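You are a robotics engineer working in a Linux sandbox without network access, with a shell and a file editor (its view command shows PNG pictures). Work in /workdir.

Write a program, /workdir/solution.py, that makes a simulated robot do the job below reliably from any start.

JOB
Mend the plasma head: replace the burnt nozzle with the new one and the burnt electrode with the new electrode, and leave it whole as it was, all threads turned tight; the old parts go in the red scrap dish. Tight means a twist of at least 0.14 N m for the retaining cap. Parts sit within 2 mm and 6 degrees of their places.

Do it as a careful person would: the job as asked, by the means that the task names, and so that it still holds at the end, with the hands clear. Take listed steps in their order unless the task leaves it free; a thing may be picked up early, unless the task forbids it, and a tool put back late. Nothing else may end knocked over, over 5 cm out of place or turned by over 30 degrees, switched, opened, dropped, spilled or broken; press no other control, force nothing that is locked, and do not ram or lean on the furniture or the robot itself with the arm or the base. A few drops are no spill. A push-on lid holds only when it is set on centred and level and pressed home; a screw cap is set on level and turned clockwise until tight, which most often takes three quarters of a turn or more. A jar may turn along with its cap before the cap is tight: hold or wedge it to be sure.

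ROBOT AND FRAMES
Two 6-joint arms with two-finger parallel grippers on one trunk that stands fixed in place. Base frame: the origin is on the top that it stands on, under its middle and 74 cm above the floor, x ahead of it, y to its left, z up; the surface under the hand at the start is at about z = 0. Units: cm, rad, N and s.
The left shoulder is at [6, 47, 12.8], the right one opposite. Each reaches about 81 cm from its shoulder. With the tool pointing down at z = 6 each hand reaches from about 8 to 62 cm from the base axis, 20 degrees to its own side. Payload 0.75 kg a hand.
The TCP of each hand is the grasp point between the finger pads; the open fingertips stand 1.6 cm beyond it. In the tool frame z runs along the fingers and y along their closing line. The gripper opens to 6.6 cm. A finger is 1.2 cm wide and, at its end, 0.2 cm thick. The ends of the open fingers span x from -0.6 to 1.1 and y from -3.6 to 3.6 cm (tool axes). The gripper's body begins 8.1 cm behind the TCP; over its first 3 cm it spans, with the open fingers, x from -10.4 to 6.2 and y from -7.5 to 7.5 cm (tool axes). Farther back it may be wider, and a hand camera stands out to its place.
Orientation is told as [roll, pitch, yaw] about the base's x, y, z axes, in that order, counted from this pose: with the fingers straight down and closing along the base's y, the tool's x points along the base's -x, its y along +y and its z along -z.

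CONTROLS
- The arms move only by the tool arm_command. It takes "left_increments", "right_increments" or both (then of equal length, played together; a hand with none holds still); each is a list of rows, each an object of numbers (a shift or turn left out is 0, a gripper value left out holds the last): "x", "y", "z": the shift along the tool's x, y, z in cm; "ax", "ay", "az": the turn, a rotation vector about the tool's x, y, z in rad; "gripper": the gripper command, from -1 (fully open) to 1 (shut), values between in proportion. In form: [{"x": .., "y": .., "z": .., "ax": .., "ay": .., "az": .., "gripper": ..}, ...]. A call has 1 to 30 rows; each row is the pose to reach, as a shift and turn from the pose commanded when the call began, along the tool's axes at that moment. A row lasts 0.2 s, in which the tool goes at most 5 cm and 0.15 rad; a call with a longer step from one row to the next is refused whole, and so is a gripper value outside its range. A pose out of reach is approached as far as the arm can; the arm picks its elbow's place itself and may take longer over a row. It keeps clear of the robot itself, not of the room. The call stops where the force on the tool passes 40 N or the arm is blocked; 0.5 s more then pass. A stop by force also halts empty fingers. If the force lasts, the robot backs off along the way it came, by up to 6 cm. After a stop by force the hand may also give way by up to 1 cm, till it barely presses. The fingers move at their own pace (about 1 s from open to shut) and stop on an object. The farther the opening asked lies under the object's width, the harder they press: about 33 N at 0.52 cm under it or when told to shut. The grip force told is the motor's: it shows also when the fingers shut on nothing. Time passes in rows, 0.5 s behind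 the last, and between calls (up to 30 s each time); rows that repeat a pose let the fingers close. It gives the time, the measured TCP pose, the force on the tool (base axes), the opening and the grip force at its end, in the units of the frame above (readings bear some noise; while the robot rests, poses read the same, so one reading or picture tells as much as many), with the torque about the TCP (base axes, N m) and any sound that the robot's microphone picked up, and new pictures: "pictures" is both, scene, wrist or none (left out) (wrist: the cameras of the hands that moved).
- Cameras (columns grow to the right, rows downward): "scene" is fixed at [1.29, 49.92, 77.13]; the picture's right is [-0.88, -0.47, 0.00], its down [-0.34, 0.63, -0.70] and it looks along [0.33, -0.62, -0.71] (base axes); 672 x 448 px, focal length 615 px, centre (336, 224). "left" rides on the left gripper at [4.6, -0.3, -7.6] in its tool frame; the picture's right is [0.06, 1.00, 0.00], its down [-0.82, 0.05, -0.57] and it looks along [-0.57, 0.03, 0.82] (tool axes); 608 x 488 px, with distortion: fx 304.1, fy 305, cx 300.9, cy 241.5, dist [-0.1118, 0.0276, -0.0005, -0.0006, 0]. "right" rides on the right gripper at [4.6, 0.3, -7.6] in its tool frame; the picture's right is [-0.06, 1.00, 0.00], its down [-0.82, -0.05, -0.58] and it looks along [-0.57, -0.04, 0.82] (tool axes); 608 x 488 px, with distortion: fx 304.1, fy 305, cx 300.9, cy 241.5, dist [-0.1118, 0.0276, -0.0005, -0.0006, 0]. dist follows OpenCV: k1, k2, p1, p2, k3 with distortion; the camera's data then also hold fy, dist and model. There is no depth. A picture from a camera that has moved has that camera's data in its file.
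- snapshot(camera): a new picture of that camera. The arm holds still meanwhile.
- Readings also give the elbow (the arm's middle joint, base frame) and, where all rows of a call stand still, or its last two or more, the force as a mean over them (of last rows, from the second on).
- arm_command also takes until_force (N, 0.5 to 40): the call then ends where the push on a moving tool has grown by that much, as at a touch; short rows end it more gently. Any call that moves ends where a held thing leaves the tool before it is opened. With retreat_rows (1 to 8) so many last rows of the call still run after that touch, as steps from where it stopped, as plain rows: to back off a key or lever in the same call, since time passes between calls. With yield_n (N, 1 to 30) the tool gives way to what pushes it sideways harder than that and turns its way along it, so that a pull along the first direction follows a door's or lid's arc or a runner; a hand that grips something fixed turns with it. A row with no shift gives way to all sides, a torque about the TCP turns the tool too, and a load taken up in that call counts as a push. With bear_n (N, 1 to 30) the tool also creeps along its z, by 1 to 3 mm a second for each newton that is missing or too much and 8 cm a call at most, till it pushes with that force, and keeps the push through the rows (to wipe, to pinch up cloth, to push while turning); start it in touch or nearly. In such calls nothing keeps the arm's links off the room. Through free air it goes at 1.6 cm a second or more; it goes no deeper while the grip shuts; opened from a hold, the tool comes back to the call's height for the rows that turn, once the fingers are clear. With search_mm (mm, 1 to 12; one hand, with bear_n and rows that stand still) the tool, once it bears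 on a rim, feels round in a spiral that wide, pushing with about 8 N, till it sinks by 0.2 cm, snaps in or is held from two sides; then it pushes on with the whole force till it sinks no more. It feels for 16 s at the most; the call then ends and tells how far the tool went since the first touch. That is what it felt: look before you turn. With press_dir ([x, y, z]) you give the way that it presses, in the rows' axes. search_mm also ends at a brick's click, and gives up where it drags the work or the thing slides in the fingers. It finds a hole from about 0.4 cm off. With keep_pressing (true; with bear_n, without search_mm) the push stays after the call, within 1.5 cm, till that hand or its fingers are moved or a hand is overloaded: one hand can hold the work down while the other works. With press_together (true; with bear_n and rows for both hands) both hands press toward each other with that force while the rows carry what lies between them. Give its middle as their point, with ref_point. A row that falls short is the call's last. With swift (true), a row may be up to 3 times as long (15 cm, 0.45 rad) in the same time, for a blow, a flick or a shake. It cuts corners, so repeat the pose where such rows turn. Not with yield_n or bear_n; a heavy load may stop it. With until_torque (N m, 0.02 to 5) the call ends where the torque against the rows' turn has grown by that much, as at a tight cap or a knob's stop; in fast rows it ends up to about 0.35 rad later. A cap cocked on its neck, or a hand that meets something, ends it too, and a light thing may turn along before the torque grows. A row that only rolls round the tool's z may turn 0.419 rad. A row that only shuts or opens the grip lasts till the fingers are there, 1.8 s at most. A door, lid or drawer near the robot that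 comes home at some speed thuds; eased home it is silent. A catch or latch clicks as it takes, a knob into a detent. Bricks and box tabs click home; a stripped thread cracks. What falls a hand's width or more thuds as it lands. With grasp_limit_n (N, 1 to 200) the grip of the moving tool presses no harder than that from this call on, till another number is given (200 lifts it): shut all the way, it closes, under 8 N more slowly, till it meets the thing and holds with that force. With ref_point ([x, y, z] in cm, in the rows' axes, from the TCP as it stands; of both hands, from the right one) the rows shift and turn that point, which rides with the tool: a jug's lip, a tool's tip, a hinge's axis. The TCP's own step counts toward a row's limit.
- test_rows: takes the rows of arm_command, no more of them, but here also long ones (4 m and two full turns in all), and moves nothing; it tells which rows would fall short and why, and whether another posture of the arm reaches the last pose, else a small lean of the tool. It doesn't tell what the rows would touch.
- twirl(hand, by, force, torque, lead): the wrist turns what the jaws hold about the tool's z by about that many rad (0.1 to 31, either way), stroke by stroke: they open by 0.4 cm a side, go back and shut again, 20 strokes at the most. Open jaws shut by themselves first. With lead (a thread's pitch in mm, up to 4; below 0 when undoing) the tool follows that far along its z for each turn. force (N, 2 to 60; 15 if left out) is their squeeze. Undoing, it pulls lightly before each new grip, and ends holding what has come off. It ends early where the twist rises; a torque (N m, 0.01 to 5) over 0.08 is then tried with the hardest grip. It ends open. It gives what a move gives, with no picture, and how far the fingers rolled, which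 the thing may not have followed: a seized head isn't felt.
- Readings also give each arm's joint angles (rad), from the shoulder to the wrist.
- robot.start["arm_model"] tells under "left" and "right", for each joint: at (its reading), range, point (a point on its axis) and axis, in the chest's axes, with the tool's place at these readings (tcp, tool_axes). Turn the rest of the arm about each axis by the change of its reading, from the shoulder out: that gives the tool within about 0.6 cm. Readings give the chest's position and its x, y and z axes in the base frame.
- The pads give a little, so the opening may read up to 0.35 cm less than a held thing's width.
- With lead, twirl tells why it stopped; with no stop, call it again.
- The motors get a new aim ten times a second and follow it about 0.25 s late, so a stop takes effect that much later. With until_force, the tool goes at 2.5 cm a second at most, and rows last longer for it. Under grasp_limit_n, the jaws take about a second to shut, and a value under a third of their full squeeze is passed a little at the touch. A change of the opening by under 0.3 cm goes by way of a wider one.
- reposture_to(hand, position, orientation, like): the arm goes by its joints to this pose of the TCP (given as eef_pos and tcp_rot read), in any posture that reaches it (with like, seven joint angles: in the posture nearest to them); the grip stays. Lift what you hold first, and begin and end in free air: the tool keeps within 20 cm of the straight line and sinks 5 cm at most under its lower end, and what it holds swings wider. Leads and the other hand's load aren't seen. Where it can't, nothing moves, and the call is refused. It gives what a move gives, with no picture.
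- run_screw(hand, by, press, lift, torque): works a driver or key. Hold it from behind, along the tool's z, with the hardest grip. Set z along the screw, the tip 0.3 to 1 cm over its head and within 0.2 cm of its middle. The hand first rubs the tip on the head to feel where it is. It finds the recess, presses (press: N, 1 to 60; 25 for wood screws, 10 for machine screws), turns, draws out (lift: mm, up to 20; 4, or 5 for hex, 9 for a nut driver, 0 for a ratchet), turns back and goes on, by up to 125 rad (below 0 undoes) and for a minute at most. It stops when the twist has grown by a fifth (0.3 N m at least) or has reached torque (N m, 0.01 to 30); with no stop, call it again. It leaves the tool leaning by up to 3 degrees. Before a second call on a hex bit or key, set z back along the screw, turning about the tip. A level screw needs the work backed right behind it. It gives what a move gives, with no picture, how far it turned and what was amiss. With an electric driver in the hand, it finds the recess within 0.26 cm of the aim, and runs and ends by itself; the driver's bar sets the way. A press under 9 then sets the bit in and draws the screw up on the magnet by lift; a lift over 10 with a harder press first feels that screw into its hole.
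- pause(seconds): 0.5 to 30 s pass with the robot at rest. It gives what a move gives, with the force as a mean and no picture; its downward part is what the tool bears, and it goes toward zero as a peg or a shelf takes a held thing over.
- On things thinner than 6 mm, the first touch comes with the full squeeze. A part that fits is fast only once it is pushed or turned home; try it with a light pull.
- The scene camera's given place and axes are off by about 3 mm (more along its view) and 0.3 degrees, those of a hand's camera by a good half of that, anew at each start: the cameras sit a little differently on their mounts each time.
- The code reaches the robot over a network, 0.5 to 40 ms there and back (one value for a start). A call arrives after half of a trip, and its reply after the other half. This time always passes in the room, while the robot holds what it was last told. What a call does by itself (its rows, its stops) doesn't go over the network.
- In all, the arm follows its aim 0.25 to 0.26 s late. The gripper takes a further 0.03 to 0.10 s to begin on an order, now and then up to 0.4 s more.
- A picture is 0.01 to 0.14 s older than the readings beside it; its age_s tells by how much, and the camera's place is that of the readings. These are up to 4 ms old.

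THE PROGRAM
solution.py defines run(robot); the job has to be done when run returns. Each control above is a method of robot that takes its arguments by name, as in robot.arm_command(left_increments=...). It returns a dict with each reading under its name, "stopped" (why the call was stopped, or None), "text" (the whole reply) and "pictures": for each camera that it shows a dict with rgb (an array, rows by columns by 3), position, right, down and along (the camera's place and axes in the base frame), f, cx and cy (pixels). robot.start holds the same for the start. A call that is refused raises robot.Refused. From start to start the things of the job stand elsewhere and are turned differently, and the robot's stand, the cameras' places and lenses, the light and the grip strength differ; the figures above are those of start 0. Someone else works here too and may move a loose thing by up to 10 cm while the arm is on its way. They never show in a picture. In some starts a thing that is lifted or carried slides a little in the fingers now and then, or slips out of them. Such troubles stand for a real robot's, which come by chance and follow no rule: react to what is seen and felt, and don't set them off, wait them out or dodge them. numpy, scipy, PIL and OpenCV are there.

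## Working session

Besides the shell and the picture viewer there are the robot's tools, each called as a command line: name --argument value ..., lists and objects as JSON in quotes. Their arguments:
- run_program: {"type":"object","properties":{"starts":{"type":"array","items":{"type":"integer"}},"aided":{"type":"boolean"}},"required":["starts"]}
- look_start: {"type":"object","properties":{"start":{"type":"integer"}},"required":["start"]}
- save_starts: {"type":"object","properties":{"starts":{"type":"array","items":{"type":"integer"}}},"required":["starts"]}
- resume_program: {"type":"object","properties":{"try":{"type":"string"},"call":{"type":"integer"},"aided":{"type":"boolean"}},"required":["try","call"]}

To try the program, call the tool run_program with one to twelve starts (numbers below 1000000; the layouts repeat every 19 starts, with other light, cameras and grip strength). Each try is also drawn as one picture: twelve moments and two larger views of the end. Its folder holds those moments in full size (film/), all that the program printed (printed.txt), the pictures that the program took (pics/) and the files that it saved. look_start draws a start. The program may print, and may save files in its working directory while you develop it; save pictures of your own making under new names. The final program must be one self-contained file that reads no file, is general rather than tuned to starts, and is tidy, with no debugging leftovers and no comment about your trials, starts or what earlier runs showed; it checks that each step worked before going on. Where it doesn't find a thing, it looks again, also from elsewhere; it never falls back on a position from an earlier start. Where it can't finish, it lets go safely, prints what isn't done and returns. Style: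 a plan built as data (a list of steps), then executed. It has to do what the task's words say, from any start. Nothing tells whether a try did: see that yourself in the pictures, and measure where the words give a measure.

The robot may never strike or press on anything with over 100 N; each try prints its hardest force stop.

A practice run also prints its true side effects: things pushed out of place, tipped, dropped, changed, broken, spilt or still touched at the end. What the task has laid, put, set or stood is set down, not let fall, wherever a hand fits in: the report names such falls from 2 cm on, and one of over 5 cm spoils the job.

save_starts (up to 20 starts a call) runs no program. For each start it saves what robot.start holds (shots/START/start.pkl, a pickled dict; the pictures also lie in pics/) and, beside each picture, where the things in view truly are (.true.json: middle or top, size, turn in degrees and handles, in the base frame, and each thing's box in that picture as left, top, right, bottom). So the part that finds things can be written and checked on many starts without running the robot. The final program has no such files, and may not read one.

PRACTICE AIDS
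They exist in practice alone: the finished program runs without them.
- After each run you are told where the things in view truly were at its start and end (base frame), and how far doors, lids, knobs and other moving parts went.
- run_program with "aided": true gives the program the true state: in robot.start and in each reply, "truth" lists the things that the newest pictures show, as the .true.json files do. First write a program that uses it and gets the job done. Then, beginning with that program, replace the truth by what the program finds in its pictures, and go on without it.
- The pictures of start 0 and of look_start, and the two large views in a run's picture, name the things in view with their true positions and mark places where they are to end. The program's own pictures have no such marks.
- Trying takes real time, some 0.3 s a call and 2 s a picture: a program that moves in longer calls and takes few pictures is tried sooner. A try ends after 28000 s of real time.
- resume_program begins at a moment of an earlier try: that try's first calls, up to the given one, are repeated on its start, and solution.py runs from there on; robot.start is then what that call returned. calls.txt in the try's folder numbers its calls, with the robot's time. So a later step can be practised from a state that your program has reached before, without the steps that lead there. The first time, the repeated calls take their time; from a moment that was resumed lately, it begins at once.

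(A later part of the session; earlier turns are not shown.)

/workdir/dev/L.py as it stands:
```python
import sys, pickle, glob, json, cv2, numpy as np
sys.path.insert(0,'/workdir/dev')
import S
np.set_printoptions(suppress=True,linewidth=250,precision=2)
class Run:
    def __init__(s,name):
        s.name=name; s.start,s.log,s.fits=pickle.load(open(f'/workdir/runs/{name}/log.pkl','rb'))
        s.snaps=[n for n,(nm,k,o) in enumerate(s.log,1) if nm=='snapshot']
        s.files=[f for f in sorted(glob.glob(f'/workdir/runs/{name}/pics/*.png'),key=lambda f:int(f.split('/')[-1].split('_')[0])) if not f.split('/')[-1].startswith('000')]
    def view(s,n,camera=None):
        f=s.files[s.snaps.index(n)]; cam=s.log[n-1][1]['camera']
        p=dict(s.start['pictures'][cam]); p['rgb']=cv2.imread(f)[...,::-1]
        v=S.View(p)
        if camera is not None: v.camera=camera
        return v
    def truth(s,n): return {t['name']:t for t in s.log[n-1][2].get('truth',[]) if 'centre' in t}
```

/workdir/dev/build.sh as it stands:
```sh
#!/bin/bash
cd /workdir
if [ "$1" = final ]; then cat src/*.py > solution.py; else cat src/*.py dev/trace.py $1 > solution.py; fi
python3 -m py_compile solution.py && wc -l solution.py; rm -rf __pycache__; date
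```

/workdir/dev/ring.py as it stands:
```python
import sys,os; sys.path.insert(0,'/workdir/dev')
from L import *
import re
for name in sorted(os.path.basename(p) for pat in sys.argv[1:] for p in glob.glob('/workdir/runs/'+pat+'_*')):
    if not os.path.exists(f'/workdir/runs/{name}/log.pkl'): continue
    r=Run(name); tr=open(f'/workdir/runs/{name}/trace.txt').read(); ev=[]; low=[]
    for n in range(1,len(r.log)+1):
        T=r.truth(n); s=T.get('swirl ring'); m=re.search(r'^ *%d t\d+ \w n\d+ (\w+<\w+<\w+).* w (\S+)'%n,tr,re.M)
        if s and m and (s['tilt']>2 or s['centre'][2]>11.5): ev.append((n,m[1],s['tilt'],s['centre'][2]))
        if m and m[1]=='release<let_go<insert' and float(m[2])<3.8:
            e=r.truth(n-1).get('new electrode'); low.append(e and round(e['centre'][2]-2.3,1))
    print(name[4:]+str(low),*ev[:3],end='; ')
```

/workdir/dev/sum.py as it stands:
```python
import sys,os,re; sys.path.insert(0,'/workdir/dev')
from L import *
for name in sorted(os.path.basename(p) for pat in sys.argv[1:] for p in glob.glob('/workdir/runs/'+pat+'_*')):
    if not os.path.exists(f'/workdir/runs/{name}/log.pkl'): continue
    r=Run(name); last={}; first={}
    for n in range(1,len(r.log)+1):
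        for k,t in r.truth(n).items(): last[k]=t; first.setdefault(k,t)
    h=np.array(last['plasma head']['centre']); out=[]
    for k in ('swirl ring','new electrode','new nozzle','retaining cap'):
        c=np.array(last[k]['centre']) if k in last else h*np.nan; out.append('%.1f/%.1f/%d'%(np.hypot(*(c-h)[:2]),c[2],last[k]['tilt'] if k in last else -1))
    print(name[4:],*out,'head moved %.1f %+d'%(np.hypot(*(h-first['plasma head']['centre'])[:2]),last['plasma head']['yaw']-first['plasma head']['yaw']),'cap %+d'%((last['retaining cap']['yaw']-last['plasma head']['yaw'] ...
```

run_program --starts '[48,49,51,52,53,54,55,56,57,58,59,60]' --aided true

```text
start 48: the program ran to its end; ended at 357 s after 261 calls; force stops 0; side effects: none; picture: runs/023_start48/film.png
truly, at the start (base frame, cm): plasma head middle [31.9, -0.8, 5.6], turned -90.0 degrees; new electrode middle [35.6, -22.8, 2.8], turned 7.0 degrees; new nozzle middle [32.5, -17.1, 2.5], turned 121.0 degrees; retaining cap middle [31.9, -0.8, 12.3], turned -90.0 degrees; burnt nozzle middle [31.9, -0.8, 13.9], turned -90.0 degrees; red scrap dish top [25.4, 21.2, 0.4], turned -74.0 degrees; red scrap dish middle [25.4, 21.2, 1.4], turned -74.0 degrees; green spares tray middle [31.8, -23.8, 1.2], turned -80.0 degrees; head leaflet middle [57.4, -10.4, 13.3], turned -76.0 degrees; insulating bush middle [22.0, 39.0, 1.3], turned -94.0 degrees
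truly, at the end (base frame, cm): plasma head middle [31.9, -0.9, 5.6], turned -91.0 degrees; swirl ring middle [32.0, -0.8, 11.4], turned -93.0 degrees; new nozzle middle [32.0, -0.9, 14.0], turned 135.0 degrees; retaining cap middle [31.9, -0.9, 12.3], turned -33.0 degrees; burnt nozzle middle [27.2, 19.0, 2.4], turned -73.0 degrees; burnt electrode middle [24.7, 22.3, 2.7], turned -81.0 degrees; red scrap dish top [25.4, 21.2, 0.4], turned -74.0 degrees; insulating bush middle [22.0, 39.0, 1.3], turned -94.0 degrees; green spares tray middle [31.8, -23.8, 1.2], turned -80.0 degrees; red scrap dish middle [25.4, 21.2, 1.4], turned -74.0 degrees; die spring middle [10.0, -31.0, 1.1], turned -99.0 degrees
The head is mended.

start 49: the program ran to its end; ended at 420 s after 298 calls; force stops 0; side effects: none; picture: runs/023_start49/film.png
truly, at the start (base frame, cm): plasma head middle [33.8, -1.0, 5.6], turned -115.0 degrees; new electrode middle [39.1, -29.4, 2.8], turned -7.0 degrees; new nozzle middle [20.3, -21.0, 2.0], turned 12.0 degrees; retaining cap middle [33.8, -1.0, 12.3], turned -115.0 degrees; burnt nozzle middle [33.8, -1.0, 13.9], turned -115.0 degrees; red scrap dish top [25.9, 21.1, 0.4], turned -91.0 degrees; green spares tray middle [33.3, -27.0, 1.2], turned -80.0 degrees; red scrap dish middle [25.9, 21.1, 1.4], turned -91.0 degrees; head leaflet middle [58.5, -3.7, 13.3], turned -94.0 degrees; die spring middle [12.0, 3.0, 1.1], turned -85.0 degrees; die spring middle [10.0, -31.0, 1.1], turned -99.0 degrees; insulating bush middle [22.0, 39.0, 1.3], turned -94.0 degrees
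truly, at the end (base frame, cm): plasma head middle [33.8, -1.0, 5.6], turned -115.0 degrees; swirl ring middle [33.8, -1.0, 11.4], turned -116.0 degrees; new nozzle middle [33.8, -1.0, 13.9], turned 7.0 degrees; retaining cap middle [33.8, -1.0, 12.3], turned -58.0 degrees; burnt nozzle middle [27.7, 18.7, 2.4], turned -102.0 degrees; burnt electrode middle [25.1, 22.2, 2.7], turned -109.0 degrees; red scrap dish top [25.9, 21.1, 0.4], turned -91.0 degrees; insulating bush middle [22.0, 39.0, 1.3], turned -94.0 degrees; green spares tray middle [33.3, -27.0, 1.2], turned -80.0 degrees; red scrap dish middle [25.9, 21.1, 1.4], turned -91.0 degrees; die spring middle [10.0, -31.0, 1.1], turned -99.0 degrees
Trying to put the new electrode in: the new electrode has slipped out of the fingers.
The head is mended.

start 51: the program ran to its end; ended at 377 s after 274 calls; force stops 0; side effects: none; picture: runs/023_start51/film.png
truly, at the start (base frame, cm): plasma head middle [39.0, 7.4, 5.6], turned -41.0 degrees; new electrode middle [34.5, -20.4, 2.8], turned -148.0 degrees; new nozzle middle [16.7, -8.2, 2.0], turned 0.0 degrees; retaining cap middle [39.0, 7.4, 12.3], turned -41.0 degrees; burnt nozzle middle [39.0, 7.4, 13.9], turned -41.0 degrees; red scrap dish top [26.8, 26.3, 0.4], turned -84.0 degrees; green spares tray middle [28.7, -17.8, 1.2], turned -86.0 degrees; red scrap dish middle [26.8, 26.3, 1.4], turned -84.0 degrees; die spring middle [12.0, 13.0, 1.1], turned -85.0 degrees; head leaflet middle [60.0, 10.2, 13.3], turned -91.0 degrees; die spring middle [10.0, -21.0, 1.1], turned -99.0 degrees; insulating bush middle [22.0, 49.0, 1.3], turned -94.0 degrees
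truly, at the end (base frame, cm): plasma head middle [39.0, 7.4, 5.6], turned -41.0 degrees; new nozzle middle [39.0, 7.5, 13.9], turned 53.0 degrees; retaining cap middle [39.0, 7.4, 12.3], turned 14.0 degrees; burnt nozzle middle [28.8, 24.5, 2.4], turned -36.0 degrees; burnt electrode middle [25.8, 27.3, 2.7], turned -34.0 degrees; red scrap dish top [26.8, 26.3, 0.4], turned -84.0 degrees; insulating bush middle [22.0, 49.0, 1.3], turned -94.0 degrees; red scrap dish middle [26.8, 26.3, 1.4], turned -84.0 degrees; green spares tray middle [28.7, -17.8, 1.2], turned -86.0 degrees; die spring middle [10.0, -21.0, 1.1], turned -99.0 degrees
The head is mended.

start 52: the program ran to its end; ended at 362 s after 263 calls; force stops 0; side effects: none; picture: runs/023_start52/film.png
truly, at the start (base frame, cm): plasma head middle [39.7, 8.3, 5.6], turned -98.0 degrees; new electrode middle [15.5, 4.1, 2.3], turned 18.0 degrees; new nozzle middle [31.9, -26.3, 2.0], turned -167.0 degrees; retaining cap middle [39.7, 8.3, 12.3], turned -98.0 degrees; burnt nozzle middle [39.7, 8.3, 13.9], turned -98.0 degrees; red scrap dish top [25.3, 26.5, 0.4], turned -81.0 degrees; red scrap dish middle [25.3, 26.5, 1.4], turned -81.0 degrees; green spares tray middle [34.3, -11.3, 1.2], turned -89.0 degrees; die spring middle [12.0, 13.0, 1.1], turned -85.0 degrees; die spring middle [10.0, -21.0, 1.1], turned -99.0 degrees; head leaflet middle [60.3, 8.7, 13.3], turned -92.0 degrees; insulating bush middle [22.0, 49.0, 1.3], turned -94.0 degrees
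truly, at the end (base frame, cm): plasma head middle [39.7, 8.3, 5.6], turned -98.0 degrees; new nozzle middle [39.7, 8.3, 13.9], turned -106.0 degrees; retaining cap middle [39.7, 8.3, 12.3], turned -42.0 degrees; burnt nozzle middle [27.3, 24.2, 2.4], turned -93.0 degrees; burnt electrode middle [24.4, 27.5, 2.7], turned -97.0 degrees; red scrap dish top [25.3, 26.5, 0.4], turned -81.0 degrees; insulating bush middle [22.0, 49.0, 1.3], turned -94.0 degrees; red scrap dish middle [25.3, 26.5, 1.4], turned -81.0 degrees; die spring middle [10.0, -21.0, 1.1], turned -99.0 degrees; green spares tray middle [34.3, -11.3, 1.2], turned -89.0 degrees
The head is mended.

start 53: the program ran to its end; ended at 362 s after 254 calls; force stops 0; side effects: none; picture: runs/023_start53/film.png
truly, at the start (base frame, cm): plasma head middle [20.7, 1.5, 5.6], turned -88.0 degrees; new electrode middle [28.0, -12.7, 2.3], turned 83.0 degrees; new nozzle middle [33.2, -12.9, 2.0], turned -102.0 degrees; retaining cap middle [20.7, 1.5, 12.3], turned -88.0 degrees; burnt nozzle middle [20.7, 1.5, 13.9], turned -88.0 degrees; red scrap dish top [28.4, 17.8, 0.4], turned -85.0 degrees; green spares tray middle [37.6, -28.1, 1.2], turned -63.0 degrees; red scrap dish middle [28.4, 17.8, 1.4], turned -85.0 degrees; die spring middle [12.0, 3.0, 1.1], turned -85.0 degrees; head leaflet middle [55.0, 7.7, 13.3], turned -101.0 degrees; insulating bush middle [22.0, 39.0, 1.3], turned -94.0 degrees
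truly, at the end (base frame, cm): plasma head middle [20.7, 1.5, 5.6], turned -88.0 degrees; new nozzle middle [20.7, 1.6, 13.9], turned -89.0 degrees; retaining cap middle [20.7, 1.5, 12.3], turned -39.0 degrees; burnt nozzle middle [30.4, 15.5, 2.4], turned -65.0 degrees; burnt electrode middle [27.4, 18.9, 2.7], turned -66.0 degrees; red scrap dish top [28.4, 17.8, 0.4], turned -85.0 degrees; insulating bush middle [22.0, 39.0, 1.3], turned -94.0 degrees; green spares tray middle [37.6, -28.1, 1.2], turned -63.0 degrees; red scrap dish middle [28.4, 17.8, 1.4], turned -85.0 degrees
The head is mended.

start 54: the program ran to its end; ended at 376 s after 269 calls; force stops 0; side effects: none; picture: runs/023_start54/film.png
truly, at the start (base frame, cm): plasma head middle [30.1, 9.7, 5.6], turned -96.0 degrees; new electrode middle [30.7, -21.3, 2.8], turned 51.0 degrees; new nozzle middle [13.3, 8.2, 2.0], turned 20.0 degrees; retaining cap middle [30.1, 9.7, 12.3], turned -96.0 degrees; burnt nozzle middle [30.1, 9.7, 13.9], turned -96.0 degrees; red scrap dish top [35.6, 30.9, 0.4], turned -75.0 degrees; red scrap dish middle [35.6, 30.9, 1.4], turned -75.0 degrees; die spring middle [12.0, 13.0, 1.1], turned -85.0 degrees; head leaflet middle [56.4, 6.2, 13.3], turned -87.0 degrees; insulating bush middle [22.0, 49.0, 1.3], turned -94.0 degrees; green spares tray middle [27.6, -18.0, 1.2], turned -77.0 degrees
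truly, at the end (base frame, cm): plasma head middle [30.1, 9.7, 5.6], turned -96.0 degrees; new nozzle middle [30.1, 9.8, 13.9], turned -58.0 degrees; retaining cap middle [30.1, 9.7, 12.3], turned 3.0 degrees; burnt nozzle middle [38.1, 29.7, 2.4], turned -72.0 degrees; burnt electrode middle [34.4, 31.7, 2.7], turned -63.0 degrees; red scrap dish top [35.6, 30.9, 0.4], turned -75.0 degrees; insulating bush middle [22.0, 49.0, 1.3], turned -94.0 degrees; red scrap dish middle [35.6, 30.9, 1.4], turned -75.0 degrees; green spares tray middle [27.6, -18.0, 1.2], turned -77.0 degrees; die spring middle [10.0, -21.0, 1.1], turned -99.0 degrees
The head is mended.

start 55: the program ran to its end; ended at 367 s after 265 calls; force stops 0; side effects: none; picture: runs/023_start55/film.png
truly, at the start (base frame, cm): plasma head middle [35.6, -1.2, 5.6], turned -48.0 degrees; new electrode middle [14.5, -10.9, 2.3], turned -1.0 degrees; new nozzle middle [27.9, -26.8, 2.5], turned -118.0 degrees; retaining cap middle [35.6, -1.2, 12.3], turned -48.0 degrees; burnt nozzle middle [35.6, -1.2, 13.9], turned -48.0 degrees; red scrap dish top [31.1, 20.5, 0.4], turned -98.0 degrees; green spares tray middle [34.5, -25.3, 1.2], turned -124.0 degrees; red scrap dish middle [31.1, 20.5, 1.4], turned -98.0 degrees; die spring middle [12.0, 3.0, 1.1], turned -85.0 degrees; head leaflet middle [61.5, -4.4, 13.3], turned -88.0 degrees; insulating bush middle [22.0, 39.0, 1.3], turned -94.0 degrees
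truly, at the end (base frame, cm): plasma head middle [35.6, -1.2, 5.6], turned -48.0 degrees; new nozzle middle [35.5, -1.2, 13.9], turned -99.0 degrees; retaining cap middle [35.6, -1.2, 12.3], turned -7.0 degrees; burnt nozzle middle [33.1, 18.4, 2.4], turned -31.0 degrees; burnt electrode middle [30.0, 21.5, 2.7], turned -35.0 degrees; red scrap dish top [31.1, 20.5, 0.4], turned -98.0 degrees; insulating bush middle [22.0, 39.0, 1.3], turned -94.0 degrees; green spares tray middle [34.5, -25.3, 1.2], turned -124.0 degrees; red scrap dish middle [31.1, 20.5, 1.4], turned -98.0 degrees
Trying to put the new nozzle on: the new nozzle is not where it was.
The head is mended.

start 56: the program ran to its end; ended at 351 s after 250 calls; force stops 0; side effects: none; picture: runs/023_start56/film.png
truly, at the start (base frame, cm): plasma head middle [21.9, 7.1, 5.6], turned -74.0 degrees; new electrode middle [32.1, -13.0, 2.8], turned 67.0 degrees; new nozzle middle [27.4, -27.7, 2.0], turned 169.0 degrees; retaining cap middle [21.9, 7.1, 12.3], turned -74.0 degrees; burnt nozzle middle [21.9, 7.1, 13.9], turned -74.0 degrees; red scrap dish top [27.3, 30.0, 0.4], turned -81.0 degrees; green spares tray middle [26.9, -17.2, 1.2], turned -86.0 degrees; red scrap dish middle [27.3, 30.0, 1.4], turned -81.0 degrees; die spring middle [12.0, 13.0, 1.1], turned -85.0 degrees; head leaflet middle [61.0, 18.7, 13.3], turned -87.0 degrees; die spring middle [10.0, -21.0, 1.1], turned -99.0 degrees; insulating bush middle [22.0, 49.0, 1.3], turned -94.0 degrees
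truly, at the end (base frame, cm): plasma head middle [21.9, 7.1, 5.6], turned -74.0 degrees; new nozzle middle [21.9, 7.1, 13.9], turned -159.0 degrees; retaining cap middle [21.9, 7.1, 12.3], turned -14.0 degrees; burnt nozzle middle [29.6, 28.1, 2.4], turned -45.0 degrees; burnt electrode middle [26.1, 30.8, 2.7], turned -45.0 degrees; red scrap dish top [27.3, 30.0, 0.4], turned -81.0 degrees; red scrap dish middle [27.3, 30.0, 1.4], turned -81.0 degrees; green spares tray middle [26.9, -17.2, 1.2], turned -86.0 degrees; die spring middle [10.0, -21.0, 1.1], turned -99.0 degrees; head leaflet middle [61.0, 18.7, 13.3], turned -87.0 degrees
The head is mended.

start 57: the program ran to its end; ended at 346 s after 255 calls; force stops 0; side effects: none; picture: runs/023_start57/film.png
truly, at the start (base frame, cm): plasma head middle [30.6, -2.8, 5.6], turned -59.0 degrees; new electrode middle [34.3, -27.9, 2.8], turned -148.0 degrees; new nozzle middle [20.1, -20.7, 2.0], turned 42.0 degrees; retaining cap middle [30.6, -2.8, 12.3], turned -59.0 degrees; burnt nozzle middle [30.6, -2.8, 13.9], turned -59.0 degrees; red scrap dish top [30.1, 19.6, 0.4], turned -83.0 degrees; head leaflet middle [51.6, 8.1, 13.3], turned -92.0 degrees; green spares tray middle [36.2, -28.0, 1.2], turned -94.0 degrees; red scrap dish middle [30.1, 19.6, 1.4], turned -83.0 degrees; die spring middle [12.0, 3.0, 1.1], turned -85.0 degrees; die spring middle [10.0, -31.0, 1.1], turned -99.0 degrees; insulating bush middle [22.0, 39.0, 1.3], turned -94.0 degrees
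truly, at the end (base frame, cm): plasma head middle [30.6, -2.8, 5.6], turned -59.0 degrees; new nozzle middle [30.6, -2.8, 13.9], turned 39.0 degrees; retaining cap middle [30.6, -2.8, 12.3], turned -16.0 degrees; burnt nozzle middle [32.0, 17.2, 2.4], turned -41.0 degrees; burnt electrode middle [29.2, 20.8, 2.7], turned -45.0 degrees; red scrap dish top [30.1, 19.6, 0.4], turned -83.0 degrees; insulating bush middle [22.0, 39.0, 1.3], turned -94.0 degrees; green spares tray middle [36.2, -28.0, 1.2], turned -94.0 degrees; die spring middle [10.0, -31.0, 1.1], turned -99.0 degrees; red scrap dish middle [30.1, 19.6, 1.4], turned -83.0 degrees
The head is mended.

start 58: the program ran to its end; ended at 348 s after 251 calls; force stops 0; side effects: none; picture: runs/023_start58/film.png
truly, at the start (base frame, cm): plasma head middle [36.8, 7.8, 5.6], turned -86.0 degrees; new electrode middle [21.7, -26.0, 2.3], turned 176.0 degrees; new nozzle middle [15.5, -23.2, 2.0], turned -142.0 degrees; retaining cap middle [36.8, 7.8, 12.3], turned -86.0 degrees; burnt nozzle middle [36.8, 7.8, 13.9], turned -86.0 degrees; red scrap dish top [28.5, 27.7, 0.4], turned -63.0 degrees; red scrap dish middle [28.5, 27.7, 1.4], turned -63.0 degrees; green spares tray middle [33.9, -13.4, 1.2], turned -91.0 degrees; die spring middle [12.0, 13.0, 1.1], turned -85.0 degrees; head leaflet middle [59.4, 10.9, 13.3], turned -86.0 degrees; die spring middle [10.0, -21.0, 1.1], turned -99.0 degrees; insulating bush middle [22.0, 49.0, 1.3], turned -94.0 degrees
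truly, at the end (base frame, cm): plasma head middle [36.8, 7.8, 5.6], turned -86.0 degrees; new nozzle middle [36.8, 7.8, 13.9], turned -110.0 degrees; retaining cap middle [36.8, 7.8, 12.3], turned -25.0 degrees; burnt nozzle middle [30.8, 25.7, 2.4], turned -76.0 degrees; burnt electrode middle [27.4, 28.6, 2.7], turned -75.0 degrees; red scrap dish top [28.5, 27.7, 0.4], turned -63.0 degrees; insulating bush middle [22.0, 49.0, 1.3], turned -94.0 degrees; red scrap dish middle [28.5, 27.7, 1.4], turned -63.0 degrees; green spares tray middle [33.9, -13.4, 1.2], turned -91.0 degrees; die spring middle [10.0, -21.0, 1.1], turned -99.0 degrees
The head is mended.

start 59: the program ran to its end; ended at 346 s after 248 calls; force stops 0; side effects: none; picture: runs/023_start59/film.png
truly, at the start (base frame, cm): plasma head middle [25.9, 4.6, 5.6], turned -94.0 degrees; new electrode middle [10.7, -10.7, 2.3], turned 169.0 degrees; new nozzle middle [31.3, -21.0, 2.5], turned -85.0 degrees; retaining cap middle [25.9, 4.6, 12.3], turned -94.0 degrees; burnt nozzle middle [25.9, 4.6, 13.9], turned -94.0 degrees; red scrap dish top [25.6, 29.4, 0.4], turned -80.0 degrees; green spares tray middle [33.2, -15.3, 1.2], turned -95.0 degrees; red scrap dish middle [25.6, 29.4, 1.4], turned -80.0 degrees; head leaflet middle [56.5, 16.8, 13.3], turned -96.0 degrees; die spring middle [10.0, -21.0, 1.1], turned -99.0 degrees; insulating bush middle [22.0, 49.0, 1.3], turned -94.0 degrees
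truly, at the end (base frame, cm): plasma head middle [25.9, 4.6, 5.6], turned -94.0 degrees; new nozzle middle [25.9, 4.6, 13.9], turned -65.0 degrees; retaining cap middle [25.9, 4.6, 12.3], turned -36.0 degrees; burnt nozzle middle [27.7, 27.6, 2.4], turned -71.0 degrees; burnt electrode middle [24.5, 30.3, 2.7], turned -70.0 degrees; red scrap dish top [25.6, 29.4, 0.4], turned -80.0 degrees; insulating bush middle [22.0, 49.0, 1.3], turned -94.0 degrees; red scrap dish middle [25.6, 29.4, 1.4], turned -80.0 degrees; green spares tray middle [33.2, -15.3, 1.2], turned -95.0 degrees; head leaflet middle [56.5, 16.8, 13.3], turned -96.0 degrees; die spring middle [10.0, -21.0, 1.1], turned -99.0 degrees
The head is mended.

start 60: the program ran to its end; ended at 341 s after 247 calls; force stops 0; side effects: none; picture: runs/023_start60/film.png
truly, at the start (base frame, cm): plasma head middle [35.9, 8.3, 5.6], turned -121.0 degrees; new electrode middle [13.8, -22.7, 2.3], turned -17.0 degrees; new nozzle middle [14.0, 8.3, 2.0], turned 67.0 degrees; retaining cap middle [35.9, 8.3, 12.3], turned -121.0 degrees; burnt nozzle middle [35.9, 8.3, 13.9], turned -121.0 degrees; red scrap dish top [36.5, 30.3, 0.4], turned -86.0 degrees; red scrap dish middle [36.5, 30.3, 1.4], turned -86.0 degrees; green spares tray middle [38.2, -16.1, 1.2], turned -109.0 degrees; insulating bush middle [22.0, 49.0, 1.3], turned -94.0 degrees; die spring middle [12.0, 13.0, 1.1], turned -85.0 degrees; die spring middle [10.0, -21.0, 1.1], turned -99.0 degrees; head leaflet middle [61.0, 7.0, 13.3], turned -90.0 degrees
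truly, at the end (base frame, cm): plasma head middle [35.9, 8.3, 5.6], turned -121.0 degrees; new nozzle middle [35.8, 8.3, 14.0], turned 77.0 degrees; retaining cap middle [35.9, 8.3, 12.3], turned -61.0 degrees; burnt nozzle middle [38.9, 29.0, 2.4], turned -100.0 degrees; burnt electrode middle [35.1, 31.1, 2.7], turned -100.0 degrees; red scrap dish top [36.5, 30.3, 0.4], turned -86.0 degrees; red scrap dish middle [36.5, 30.3, 1.4], turned -86.0 degrees; green spares tray middle [38.2, -16.1, 1.2], turned -109.0 degrees; die spring middle [10.0, -21.0, 1.1], turned -99.0 degrees
The head is mended.
```

```bash
cd /workdir && python3 dev/sum.py 023 && python3 dev/ring.py 023; echo; for s in 49 55; do echo "=== $s"; grep -B6 -A6 ">> Trying" runs/023_start$s/trace.txt | grep -v "fit see_head" | cut -c1-200; done
```

```text
start48 0.1/11.4/0 0.1/12.3/0 0.1/14.0/0 0.0/12.3/0 head moved 0.1 -1 cap +58
start49 0.0/11.4/0 0.0/12.3/0 0.0/13.9/0 0.0/12.3/0 head moved 0.0 +0 cap +57
start51 0.1/11.4/0 0.1/12.3/0 0.1/13.9/0 0.0/12.3/0 head moved 0.0 +0 cap +55
start52 0.0/11.4/0 0.1/12.3/0 0.0/13.9/0 0.0/12.3/0 head moved 0.0 +0 cap +56
start53 0.0/11.4/0 0.0/12.3/0 0.1/13.9/0 0.0/12.3/0 head moved 0.0 +0 cap +49
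start54 0.1/11.4/0 0.1/12.3/0 0.1/13.9/0 0.0/12.3/0 head moved 0.0 +0 cap +99
start55 0.1/11.4/0 0.0/12.3/0 0.1/13.9/0 0.0/12.3/0 head moved 0.0 +0 cap +41
start56 0.0/11.4/0 0.0/12.3/0 0.0/13.9/0 0.0/12.3/0 head moved 0.0 +0 cap +60
start57 0.0/11.4/0 0.1/12.3/0 0.0/13.9/0 0.0/12.3/0 head moved 0.0 +0 cap +43
start58 0.0/11.4/0 0.1/12.3/0 0.0/13.9/0 0.0/12.3/0 head moved 0.0 +0 cap +61
start59 0.0/11.4/0 0.1/12.3/0 0.0/13.9/0 0.0/12.3/0 head moved 0.0 +0 cap +58
start60 0.1/11.4/0 0.1/12.3/0 0.1/14.0/1 0.0/12.3/0 head moved 0.0 +0 cap +60
start48[10.8]; start49[10.7] (83, 'move<lift<pick_up', 1, 11.8); start51[10.7]; start52[10.6]; start53[10.6]; start54[10.7]; start55[10.9]; start56[10.7]; start57[10.7]; start58[10.5]; start59[10.7]; start60[10.5]; 
=== 49
125 t179 r n1 move<settle<close_in<pick_up [ 39.13 -29.53   5.04] F [2.1, 2.0, 4.8] Tz 0.03 w 3.49
126 t179 r n1 move<settle<close_in<pick_up [ 39.07 -29.57   4.88] F [9.7, 4.0, -2.2] Tz 0.04 w 3.49
127 t181 r n5 shut<shut_on<grasp<pick_up [ 39.11 -29.53   4.93] F [-0.2, -0.6, -0.1] Tz -0.05 w 1.22
128 t182 r n5 move<lift<pick_up<fetch [ 39.11 -29.56   6.07] F [-0.4, -0.1, -7.1] Tz -0.01 w 1.32
129 t184 r n4 move<lift<pick_up<fetch [ 39.15 -29.55   7.86] F [0.4, -0.9, -6.8] Tz -0.02 w 1.22
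130 t186 r n19 move<travel<bring<fit_part [ 39.28 -29.46  21.74] F [3.1, 1.9, 4.3] Tz 0.02 w 0.0 stopped in row 8 (right hand): the held thing left the tool; the commanded pose is now the measured one
>> Trying to put the new electrode in: the new electrode has slipped out of the fingers.
131 t187 r n3 release<withdraw<recover<carry_out [ 39.34 -29.5   21.65] F [7.4, 4.2, 2.9] Tz 0.02 w 2.0
132 t188 r n4 move<withdraw<recover<carry_out [ 39.28 -29.66  25.91] F [-8.3, -4.3, -5.7] Tz 0.0 w 2.0
134 t191 r n8 move<travel<stand_off<_look_round [ 36.   -30.96  23.22] F [-4.8, -3.6, -2.8] Tz 0.03 w 6.61
135 snapshot right ne[37.0,-27.4,1.2]/90
      spot new electrode 1.00/136 middle [ 36.77 -27.29   0.63] axis [-0.74  0.67  0.  ] TRUE ([37.0, -27.4, 1.2], 90, 47.0) 0.4s
== put the new electrode in
=== 55
148 t208 r n17 move<travel<approach<pick_up [ 29.4  -25.84   9.47] F [-0.1, 0.2, 4.6] Tz -0.05 w 4.71
149 snapshot right nn[30.2,-27.4,2.5]/0
      fit see_loose<sight<approach 0.71/116 at [ 29.74 -26.9    0.71] tilt 0.8 moved [-0.01 -0.01  0.05]
150 t209 r n3 move<settle<close_in<pick_up [ 29.78 -26.76   7.07] F [-1.0, 1.0, 4.8] Tz 0.03 w 4.71
151 snapshot right nn[34.5,-28.4,2.5]/0
      fit see_loose<sight<close_in 0.00/0 at [ 29.74 -26.9    0.71] tilt 0.8 moved [0. 0. 0.]
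>> Trying to put the new nozzle on: the new nozzle is not where it was.
152 t210 r n3 release<withdraw<recover<carry_out [ 29.79 -26.86   6.95] F [-1.9, -2.4, -3.7] Tz 0.0 w 6.58
153 t212 r n5 move<withdraw<recover<carry_out [ 29.69 -26.78  10.89] F [0.3, 2.6, -6.5] Tz 0.02 w 6.58
154 t215 r n12 move<travel<stand_off<_look_round [ 26.64 -29.43  22.9 ] F [-3.8, -5.5, -4.4] Tz 0.03 w 6.58
155 snapshot right 
      spot new nozzle 0.84/139 middle [ 35.   -28.17   1.97] axis [-0.01 -0.    1.  ] TRUE ([34.5, -28.4, 2.5], 0, -125.0) 0.9s
== put the new nozzle on
```

```bash
cd /workdir && cp -r src /tmp/src_v17 && dev/build.sh final && awk 'length>120{print FNR": "length}' solution.py; grep -nE "open\(|pickle|truth|import " solution.py
```

```text
1757 solution.py
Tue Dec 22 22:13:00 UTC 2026
6:from collections import namedtuple
7:from contextlib import suppress
8:from itertools import islice, product
10:import cv2
11:import numpy as np
12:from scipy.spatial.transform import Rotation
```

run_program --starts '[1001,1002,1003,1004,1005,1006,1007,1008,1009,1010,1011,1012]'

```text
start 1001: the program ran to its end; ended at 343 s after 243 calls; force stops 0; side effects: none; picture: runs/024_start1001/film.png
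truly, at the start (base frame, cm): plasma head middle [39.0, 7.4, 5.6], turned -41.0 degrees; new electrode middle [34.5, -20.4, 2.8], turned -148.0 degrees; new nozzle middle [16.7, -8.2, 2.0], turned 0.0 degrees; retaining cap middle [39.0, 7.4, 12.3], turned -41.0 degrees; burnt nozzle middle [39.0, 7.4, 13.9], turned -41.0 degrees; red scrap dish top [26.8, 26.3, 0.4], turned -84.0 degrees; green spares tray middle [28.7, -17.7, 1.2], turned -86.0 degrees; red scrap dish middle [26.8, 26.3, 1.4], turned -84.0 degrees; die spring middle [12.0, 13.0, 1.1], turned -85.0 degrees; head leaflet middle [60.0, 10.3, 13.3], turned -91.0 degrees; die spring middle [10.0, -21.0, 1.1], turned -99.0 degrees; insulating bush middle [22.0, 49.0, 1.3], turned -94.0 degrees
truly, at the end (base frame, cm): plasma head middle [39.0, 7.4, 5.6], turned -41.0 degrees; new nozzle middle [39.0, 7.5, 13.9], turned 27.0 degrees; retaining cap middle [39.0, 7.4, 12.3], turned 10.0 degrees; burnt nozzle middle [28.8, 24.3, 2.4], turned -31.0 degrees; burnt electrode middle [25.8, 27.2, 2.7], turned -34.0 degrees; red scrap dish top [26.8, 26.3, 0.4], turned -84.0 degrees; insulating bush middle [22.0, 49.0, 1.3], turned -94.0 degrees; red scrap dish middle [26.8, 26.3, 1.4], turned -84.0 degrees; green spares tray middle [28.7, -17.7, 1.2], turned -86.0 degrees; die spring middle [10.0, -21.0, 1.1], turned -99.0 degrees
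The head is mended.

start 1002: the program ran to its end; ended at 367 s after 254 calls; force stops 0; side effects: none; picture: runs/024_start1002/film.png
truly, at the start (base frame, cm): plasma head middle [39.7, 8.3, 5.6], turned -98.0 degrees; new electrode middle [15.5, 4.1, 2.3], turned 18.0 degrees; new nozzle middle [31.9, -26.3, 2.0], turned -167.0 degrees; retaining cap middle [39.7, 8.3, 12.3], turned -98.0 degrees; burnt nozzle middle [39.7, 8.3, 13.9], turned -98.0 degrees; red scrap dish top [25.3, 26.5, 0.4], turned -81.0 degrees; green spares tray middle [34.3, -11.3, 1.2], turned -89.0 degrees; red scrap dish middle [25.3, 26.5, 1.4], turned -81.0 degrees; die spring middle [12.0, 13.0, 1.1], turned -85.0 degrees; die spring middle [10.0, -21.0, 1.1], turned -99.0 degrees; head leaflet middle [60.3, 8.7, 13.3], turned -92.0 degrees; insulating bush middle [22.0, 49.0, 1.3], turned -94.0 degrees
truly, at the end (base frame, cm): plasma head middle [39.7, 8.3, 5.6], turned -99.0 degrees; new nozzle middle [39.6, 8.3, 13.9], turned -108.0 degrees; retaining cap middle [39.7, 8.3, 12.3], turned -166.0 degrees; burnt nozzle middle [27.4, 24.3, 2.4], turned -93.0 degrees; burnt electrode middle [24.4, 27.5, 2.7], turned -97.0 degrees; red scrap dish top [25.3, 26.5, 0.4], turned -81.0 degrees; insulating bush middle [22.0, 49.0, 1.3], turned -94.0 degrees; red scrap dish middle [25.3, 26.5, 1.4], turned -81.0 degrees; die spring middle [10.0, -21.0, 1.1], turned -99.0 degrees; green spares tray middle [34.3, -11.3, 1.2], turned -89.0 degrees
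The head is mended.

start 1003: the program ran to its end; ended at 355 s after 254 calls; force stops 0; side effects: none; picture: runs/024_start1003/film.png
truly, at the start (base frame, cm): plasma head middle [20.7, 1.5, 5.6], turned -88.0 degrees; new electrode middle [28.0, -12.7, 2.3], turned 83.0 degrees; new nozzle middle [33.2, -12.9, 2.0], turned -102.0 degrees; retaining cap middle [20.7, 1.5, 12.3], turned -88.0 degrees; burnt nozzle middle [20.7, 1.5, 13.9], turned -88.0 degrees; red scrap dish top [28.4, 17.8, 0.4], turned -85.0 degrees; red scrap dish middle [28.4, 17.8, 1.4], turned -85.0 degrees; head leaflet middle [55.0, 7.7, 13.3], turned -101.0 degrees; green spares tray middle [37.6, -28.1, 1.2], turned -63.0 degrees; die spring middle [12.0, 3.0, 1.1], turned -85.0 degrees; insulating bush middle [22.0, 39.0, 1.3], turned -94.0 degrees; die spring middle [10.0, -31.0, 1.1], turned -99.0 degrees
truly, at the end (base frame, cm): plasma head middle [20.7, 1.5, 5.6], turned -89.0 degrees; new nozzle middle [20.7, 1.5, 13.9], turned -82.0 degrees; retaining cap middle [20.7, 1.5, 12.3], turned -29.0 degrees; burnt nozzle middle [30.2, 15.5, 2.4], turned -67.0 degrees; burnt electrode middle [27.6, 18.9, 2.7], turned -67.0 degrees; red scrap dish top [28.4, 17.8, 0.4], turned -85.0 degrees; insulating bush middle [22.0, 39.0, 1.3], turned -94.0 degrees; green spares tray middle [37.6, -28.1, 1.2], turned -63.0 degrees; die spring middle [10.0, -31.0, 1.1], turned -99.0 degrees; red scrap dish middle [28.4, 17.8, 1.4], turned -85.0 degrees
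The head is mended.

start 1004: the program ran to its end; ended at 430 s after 294 calls; force stops 0; side effects: none; picture: runs/024_start1004/film.png
truly, at the start (base frame, cm): plasma head middle [30.1, 9.7, 5.6], turned -96.0 degrees; new electrode middle [30.7, -21.3, 2.8], turned 51.0 degrees; new nozzle middle [13.3, 8.2, 2.0], turned 20.0 degrees; retaining cap middle [30.1, 9.7, 12.3], turned -96.0 degrees; burnt nozzle middle [30.1, 9.7, 13.9], turned -96.0 degrees; red scrap dish top [35.6, 30.9, 0.4], turned -75.0 degrees; red scrap dish middle [35.6, 30.9, 1.4], turned -75.0 degrees; green spares tray middle [27.6, -18.0, 1.2], turned -77.0 degrees; head leaflet middle [56.4, 6.1, 13.3], turned -87.0 degrees; die spring middle [12.0, 13.0, 1.1], turned -85.0 degrees; die spring middle [10.0, -21.0, 1.1], turned -99.0 degrees; insulating bush middle [22.0, 49.0, 1.3], turned -94.0 degrees
truly, at the end (base frame, cm): plasma head middle [30.1, 9.7, 5.6], turned -96.0 degrees; new nozzle middle [30.1, 9.8, 13.9], turned 22.0 degrees; retaining cap middle [30.1, 9.7, 12.3], turned -97.0 degrees; burnt nozzle middle [38.1, 29.3, 2.4], turned -74.0 degrees; burnt electrode middle [34.2, 31.5, 2.7], turned -68.0 degrees; red scrap dish top [35.6, 30.9, 0.4], turned -75.0 degrees; insulating bush middle [22.0, 49.0, 1.3], turned -94.0 degrees; red scrap dish middle [35.6, 30.9, 1.4], turned -75.0 degrees; green spares tray middle [27.6, -18.0, 1.2], turned -77.0 degrees; die spring middle [10.0, -21.0, 1.1], turned -99.0 degrees
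Trying to put the cap on: the retaining cap is not where it was.
Trying to put the cap on: the retaining cap has slipped out of the fingers.
The head is mended.

start 1005: the program ran to its end; ended at 408 s after 298 calls; force stops 0; side effects: none; picture: runs/024_start1005/film.png
truly, at the start (base frame, cm): plasma head middle [35.6, -1.2, 5.6], turned -48.0 degrees; new electrode middle [14.5, -10.9, 2.3], turned -1.0 degrees; new nozzle middle [27.9, -26.8, 2.5], turned -118.0 degrees; retaining cap middle [35.6, -1.2, 12.3], turned -48.0 degrees; burnt nozzle middle [35.6, -1.2, 13.9], turned -48.0 degrees; red scrap dish top [31.1, 20.5, 0.4], turned -98.0 degrees; red scrap dish middle [31.1, 20.5, 1.4], turned -98.0 degrees; green spares tray middle [34.5, -25.3, 1.2], turned -124.0 degrees; die spring middle [12.0, 3.0, 1.1], turned -85.0 degrees; head leaflet middle [61.5, -4.4, 13.3], turned -88.0 degrees; die spring middle [10.0, -31.0, 1.1], turned -99.0 degrees; insulating bush middle [22.0, 39.0, 1.3], turned -94.0 degrees
truly, at the end (base frame, cm): plasma head middle [35.6, -1.2, 5.6], turned -48.0 degrees; new nozzle middle [35.6, -1.2, 13.9], turned -105.0 degrees; retaining cap middle [35.6, -1.2, 12.3], turned 70.0 degrees; burnt nozzle middle [33.0, 18.3, 2.4], turned -35.0 degrees; burnt electrode middle [30.0, 21.3, 2.7], turned -36.0 degrees; red scrap dish top [31.1, 20.5, 0.4], turned -98.0 degrees; insulating bush middle [22.0, 39.0, 1.3], turned -94.0 degrees; green spares tray middle [34.5, -25.3, 1.2], turned -124.0 degrees; red scrap dish middle [31.1, 20.5, 1.4], turned -98.0 degrees; die spring middle [10.0, -31.0, 1.1], turned -99.0 degrees
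The head is mended.

start 1006: the program ran to its end; ended at 356 s after 253 calls; force stops 0; side effects: none; picture: runs/024_start1006/film.png
truly, at the start (base frame, cm): plasma head middle [21.9, 7.1, 5.6], turned -74.0 degrees; new electrode middle [32.1, -13.0, 2.8], turned 67.0 degrees; new nozzle middle [27.4, -27.7, 2.0], turned 169.0 degrees; retaining cap middle [21.9, 7.1, 12.3], turned -74.0 degrees; burnt nozzle middle [21.9, 7.1, 13.9], turned -74.0 degrees; red scrap dish top [27.3, 30.0, 0.4], turned -81.0 degrees; red scrap dish middle [27.3, 30.0, 1.4], turned -81.0 degrees; green spares tray middle [26.9, -17.2, 1.2], turned -86.0 degrees; head leaflet middle [61.0, 18.7, 13.3], turned -87.0 degrees; die spring middle [12.0, 13.0, 1.1], turned -85.0 degrees; insulating bush middle [22.0, 49.0, 1.3], turned -94.0 degrees; die spring middle [10.0, -21.0, 1.1], turned -99.0 degrees
truly, at the end (base frame, cm): plasma head middle [21.9, 7.1, 5.6], turned -74.0 degrees; new nozzle middle [21.9, 7.1, 13.9], turned -157.0 degrees; retaining cap middle [21.9, 7.1, 12.3], turned -17.0 degrees; burnt nozzle middle [29.4, 28.2, 2.4], turned -44.0 degrees; burnt electrode middle [26.0, 31.0, 2.7], turned -48.0 degrees; red scrap dish top [27.3, 30.0, 0.4], turned -81.0 degrees; insulating bush middle [22.0, 49.0, 1.3], turned -94.0 degrees; red scrap dish middle [27.3, 30.0, 1.4], turned -81.0 degrees; green spares tray middle [26.9, -17.2, 1.2], turned -86.0 degrees; die spring middle [10.0, -21.0, 1.1], turned -99.0 degrees; head leaflet middle [61.0, 18.7, 13.3], turned -87.0 degrees
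Trying to unscrew the cap: the head has been moved.
The head is mended.

start 1007: the program ran to its end; ended at 387 s after 286 calls; force stops 0; side effects: none; picture: runs/024_start1007/film.png
truly, at the start (base frame, cm): plasma head middle [30.6, -2.8, 5.6], turned -59.0 degrees; new electrode middle [34.3, -27.9, 2.8], turned -148.0 degrees; new nozzle middle [20.1, -20.7, 2.0], turned 42.0 degrees; retaining cap middle [30.6, -2.8, 12.3], turned -59.0 degrees; burnt nozzle middle [30.6, -2.8, 13.9], turned -59.0 degrees; red scrap dish top [30.1, 19.6, 0.4], turned -83.0 degrees; head leaflet middle [51.6, 8.1, 13.3], turned -92.0 degrees; green spares tray middle [36.2, -28.0, 1.2], turned -94.0 degrees; red scrap dish middle [30.1, 19.6, 1.4], turned -83.0 degrees; die spring middle [12.0, 3.0, 1.1], turned -85.0 degrees; die spring middle [10.0, -31.0, 1.1], turned -99.0 degrees; insulating bush middle [22.0, 39.0, 1.3], turned -94.0 degrees
truly, at the end (base frame, cm): plasma head middle [30.5, -2.8, 5.6], turned -58.0 degrees; swirl ring middle [30.5, -2.8, 11.4], turned -60.0 degrees; new electrode middle [30.5, -2.8, 12.3], turned -123.0 degrees; new nozzle middle [30.5, -2.8, 14.0], turned 44.0 degrees; retaining cap middle [30.5, -2.8, 12.3], turned 0.0 degrees; burnt nozzle middle [31.8, 17.3, 2.4], turned -38.0 degrees; burnt electrode middle [29.1, 20.7, 2.7], turned -46.0 degrees; red scrap dish top [30.1, 19.6, 0.4], turned -83.0 degrees; insulating bush middle [22.0, 39.0, 1.3], turned -94.0 degrees; green spares tray middle [36.2, -28.0, 1.2], turned -94.0 degrees; red scrap dish middle [30.1, 19.6, 1.4], turned -83.0 degrees
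Trying to put the new electrode in: the new electrode is not where it was.
The head is mended.

start 1008: the program ran to its end; ended at 358 s after 262 calls; force stops 0; side effects: none; picture: runs/024_start1008/film.png
truly, at the start (base frame, cm): plasma head middle [36.8, 7.8, 5.6], turned -86.0 degrees; new electrode middle [21.7, -26.0, 2.3], turned 176.0 degrees; new nozzle middle [15.5, -23.2, 2.0], turned -142.0 degrees; retaining cap middle [36.8, 7.8, 12.3], turned -86.0 degrees; burnt nozzle middle [36.8, 7.8, 13.9], turned -86.0 degrees; red scrap dish top [28.5, 27.7, 0.4], turned -63.0 degrees; red scrap dish middle [28.5, 27.7, 1.4], turned -63.0 degrees; green spares tray middle [33.9, -13.4, 1.2], turned -91.0 degrees; head leaflet middle [59.3, 11.0, 13.3], turned -86.0 degrees; die spring middle [12.0, 13.0, 1.1], turned -85.0 degrees; die spring middle [10.0, -21.0, 1.1], turned -99.0 degrees; insulating bush middle [22.0, 49.0, 1.3], turned -94.0 degrees
truly, at the end (base frame, cm): plasma head middle [36.8, 7.8, 5.6], turned -86.0 degrees; new nozzle middle [36.8, 7.8, 13.9], turned -108.0 degrees; retaining cap middle [36.8, 7.8, 12.3], turned -47.0 degrees; burnt nozzle middle [30.8, 25.8, 2.4], turned -74.0 degrees; burnt electrode middle [27.4, 28.6, 2.7], turned -75.0 degrees; red scrap dish top [28.5, 27.7, 0.4], turned -63.0 degrees; insulating bush middle [22.0, 49.0, 1.3], turned -94.0 degrees; red scrap dish middle [28.5, 27.7, 1.4], turned -63.0 degrees; green spares tray middle [33.9, -13.4, 1.2], turned -91.0 degrees; die spring middle [10.0, -21.0, 1.1], turned -99.0 degrees
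The head is mended.

start 1009: the program ran to its end; ended at 365 s after 255 calls; force stops 0; side effects: none; picture: runs/024_start1009/film.png
truly, at the start (base frame, cm): plasma head middle [25.9, 4.6, 5.6], turned -94.0 degrees; new electrode middle [10.7, -10.7, 2.3], turned 169.0 degrees; new nozzle middle [31.3, -21.0, 2.5], turned -85.0 degrees; retaining cap middle [25.9, 4.6, 12.3], turned -94.0 degrees; burnt nozzle middle [25.9, 4.6, 13.9], turned -94.0 degrees; red scrap dish top [25.6, 29.4, 0.4], turned -80.0 degrees; green spares tray middle [33.2, -15.3, 1.2], turned -95.0 degrees; red scrap dish middle [25.6, 29.4, 1.4], turned -80.0 degrees; head leaflet middle [56.5, 16.8, 13.3], turned -96.0 degrees; die spring middle [10.0, -21.0, 1.1], turned -99.0 degrees
truly, at the end (base frame, cm): plasma head middle [25.9, 4.6, 5.6], turned -94.0 degrees; new nozzle middle [25.9, 4.6, 13.9], turned -64.0 degrees; retaining cap middle [25.9, 4.6, 12.3], turned -51.0 degrees; red scrap dish middle [25.6, 29.4, 1.4], turned -80.0 degrees; green spares tray middle [33.2, -15.3, 1.2], turned -95.0 degrees; head leaflet middle [56.5, 16.8, 13.3], turned -96.0 degrees; die spring middle [10.0, -21.0, 1.1], turned -99.0 degrees
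The head is mended.

start 1010: the program ran to its end; ended at 368 s after 266 calls; force stops 0; side effects: none; picture: runs/024_start1010/film.png
truly, at the start (base frame, cm): plasma head middle [35.9, 8.3, 5.6], turned -121.0 degrees; new electrode middle [13.8, -22.7, 2.3], turned -17.0 degrees; new nozzle middle [14.0, 8.3, 2.0], turned 67.0 degrees; retaining cap middle [35.9, 8.3, 12.3], turned -121.0 degrees; burnt nozzle middle [35.9, 8.3, 13.9], turned -121.0 degrees; red scrap dish top [36.5, 30.3, 0.4], turned -86.0 degrees; red scrap dish middle [36.5, 30.3, 1.4], turned -86.0 degrees; green spares tray middle [38.2, -16.1, 1.2], turned -109.0 degrees; die spring middle [12.0, 13.0, 1.1], turned -85.0 degrees; insulating bush middle [22.0, 49.0, 1.3], turned -94.0 degrees; die spring middle [10.0, -21.0, 1.1], turned -99.0 degrees; head leaflet middle [61.0, 7.0, 13.3], turned -90.0 degrees
truly, at the end (base frame, cm): plasma head middle [35.9, 8.3, 5.6], turned -121.0 degrees; new nozzle middle [35.9, 8.3, 13.9], turned 160.0 degrees; retaining cap middle [35.9, 8.3, 12.3], turned -64.0 degrees; burnt nozzle middle [38.9, 29.0, 2.4], turned -100.0 degrees; burnt electrode middle [35.3, 31.0, 2.7], turned -100.0 degrees; red scrap dish top [36.5, 30.3, 0.4], turned -86.0 degrees; insulating bush middle [22.0, 49.0, 1.3], turned -94.0 degrees; red scrap dish middle [36.5, 30.3, 1.4], turned -86.0 degrees; green spares tray middle [38.2, -16.1, 1.2], turned -109.0 degrees; die spring middle [10.0, -21.0, 1.1], turned -99.0 degrees
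Trying to put the new nozzle on: the new nozzle is not where it was.
The head is mended.

start 1011: the program ran to its end; ended at 395 s after 283 calls; force stops 0; side effects: none; picture: runs/024_start1011/film.png
truly, at the start (base frame, cm): plasma head middle [33.8, 10.4, 5.6], turned -103.0 degrees; new electrode middle [38.4, -20.7, 2.8], turned 72.0 degrees; new nozzle middle [9.0, -8.3, 2.0], turned -101.0 degrees; retaining cap middle [33.8, 10.4, 12.3], turned -103.0 degrees; burnt nozzle middle [33.8, 10.4, 13.9], turned -103.0 degrees; red scrap dish top [31.6, 27.5, 0.4], turned -99.0 degrees; red scrap dish middle [31.6, 27.5, 1.4], turned -99.0 degrees; green spares tray middle [34.0, -16.2, 1.2], turned -120.0 degrees; die spring middle [12.0, 13.0, 1.1], turned -85.0 degrees; head leaflet middle [60.7, 10.7, 13.3], turned -91.0 degrees; die spring middle [10.0, -21.0, 1.1], turned -99.0 degrees; insulating bush middle [22.0, 49.0, 1.3], turned -94.0 degrees
truly, at the end (base frame, cm): plasma head middle [33.8, 10.4, 5.6], turned -103.0 degrees; new nozzle middle [33.9, 10.3, 13.9], turned 174.0 degrees; retaining cap middle [33.8, 10.4, 12.3], turned -27.0 degrees; burnt nozzle middle [34.0, 25.9, 2.4], turned -81.0 degrees; burnt electrode middle [30.3, 28.4, 2.7], turned -91.0 degrees; red scrap dish top [31.6, 27.5, 0.4], turned -99.0 degrees; insulating bush middle [22.0, 49.0, 1.3], turned -94.0 degrees; red scrap dish middle [31.6, 27.5, 1.4], turned -99.0 degrees; green spares tray middle [34.0, -16.2, 1.2], turned -120.0 degrees; die spring middle [10.0, -21.0, 1.1], turned -99.0 degrees
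Trying to set the cap aside: the retaining cap has slipped out of the fingers.
The head is mended.

start 1012: the program ran to its end; ended at 373 s after 290 calls; force stops 0; side effects: none; picture: runs/024_start1012/film.png
truly, at the start (base frame, cm): plasma head middle [35.6, -0.6, 5.6], turned -62.0 degrees; new electrode middle [20.1, -10.4, 2.3], turned -133.0 degrees; new nozzle middle [29.6, -22.8, 2.5], turned -17.0 degrees; retaining cap middle [35.6, -0.6, 12.3], turned -62.0 degrees; burnt nozzle middle [35.6, -0.6, 13.9], turned -62.0 degrees; red scrap dish top [25.2, 19.2, 0.4], turned -81.0 degrees; green spares tray middle [25.8, -26.5, 1.2], turned -61.0 degrees; red scrap dish middle [25.2, 19.2, 1.4], turned -81.0 degrees; die spring middle [12.0, 3.0, 1.1], turned -85.0 degrees; head leaflet middle [59.0, -0.5, 13.3], turned -89.0 degrees; die spring middle [10.0, -31.0, 1.1], turned -99.0 degrees; insulating bush middle [22.0, 39.0, 1.3], turned -94.0 degrees
truly, at the end (base frame, cm): plasma head middle [35.8, -0.6, 5.6], turned -50.0 degrees; swirl ring middle [35.7, -0.6, 11.4], turned -52.0 degrees; new nozzle middle [35.7, -0.6, 13.9], turned 4.0 degrees; retaining cap middle [35.8, -0.6, 12.3], turned -50.0 degrees; burnt nozzle middle [27.1, 16.8, 2.4], turned -57.0 degrees; burnt electrode middle [24.4, 20.4, 2.7], turned -57.0 degrees; red scrap dish top [25.2, 19.2, 0.4], turned -81.0 degrees; insulating bush middle [22.0, 39.0, 1.3], turned -94.0 degrees; green spares tray middle [25.8, -26.5, 1.2], turned -61.0 degrees; die spring middle [10.0, -31.0, 1.1], turned -99.0 degrees; red scrap dish middle [25.2, 19.2, 1.4], turned -81.0 degrees
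The head is mended.
```

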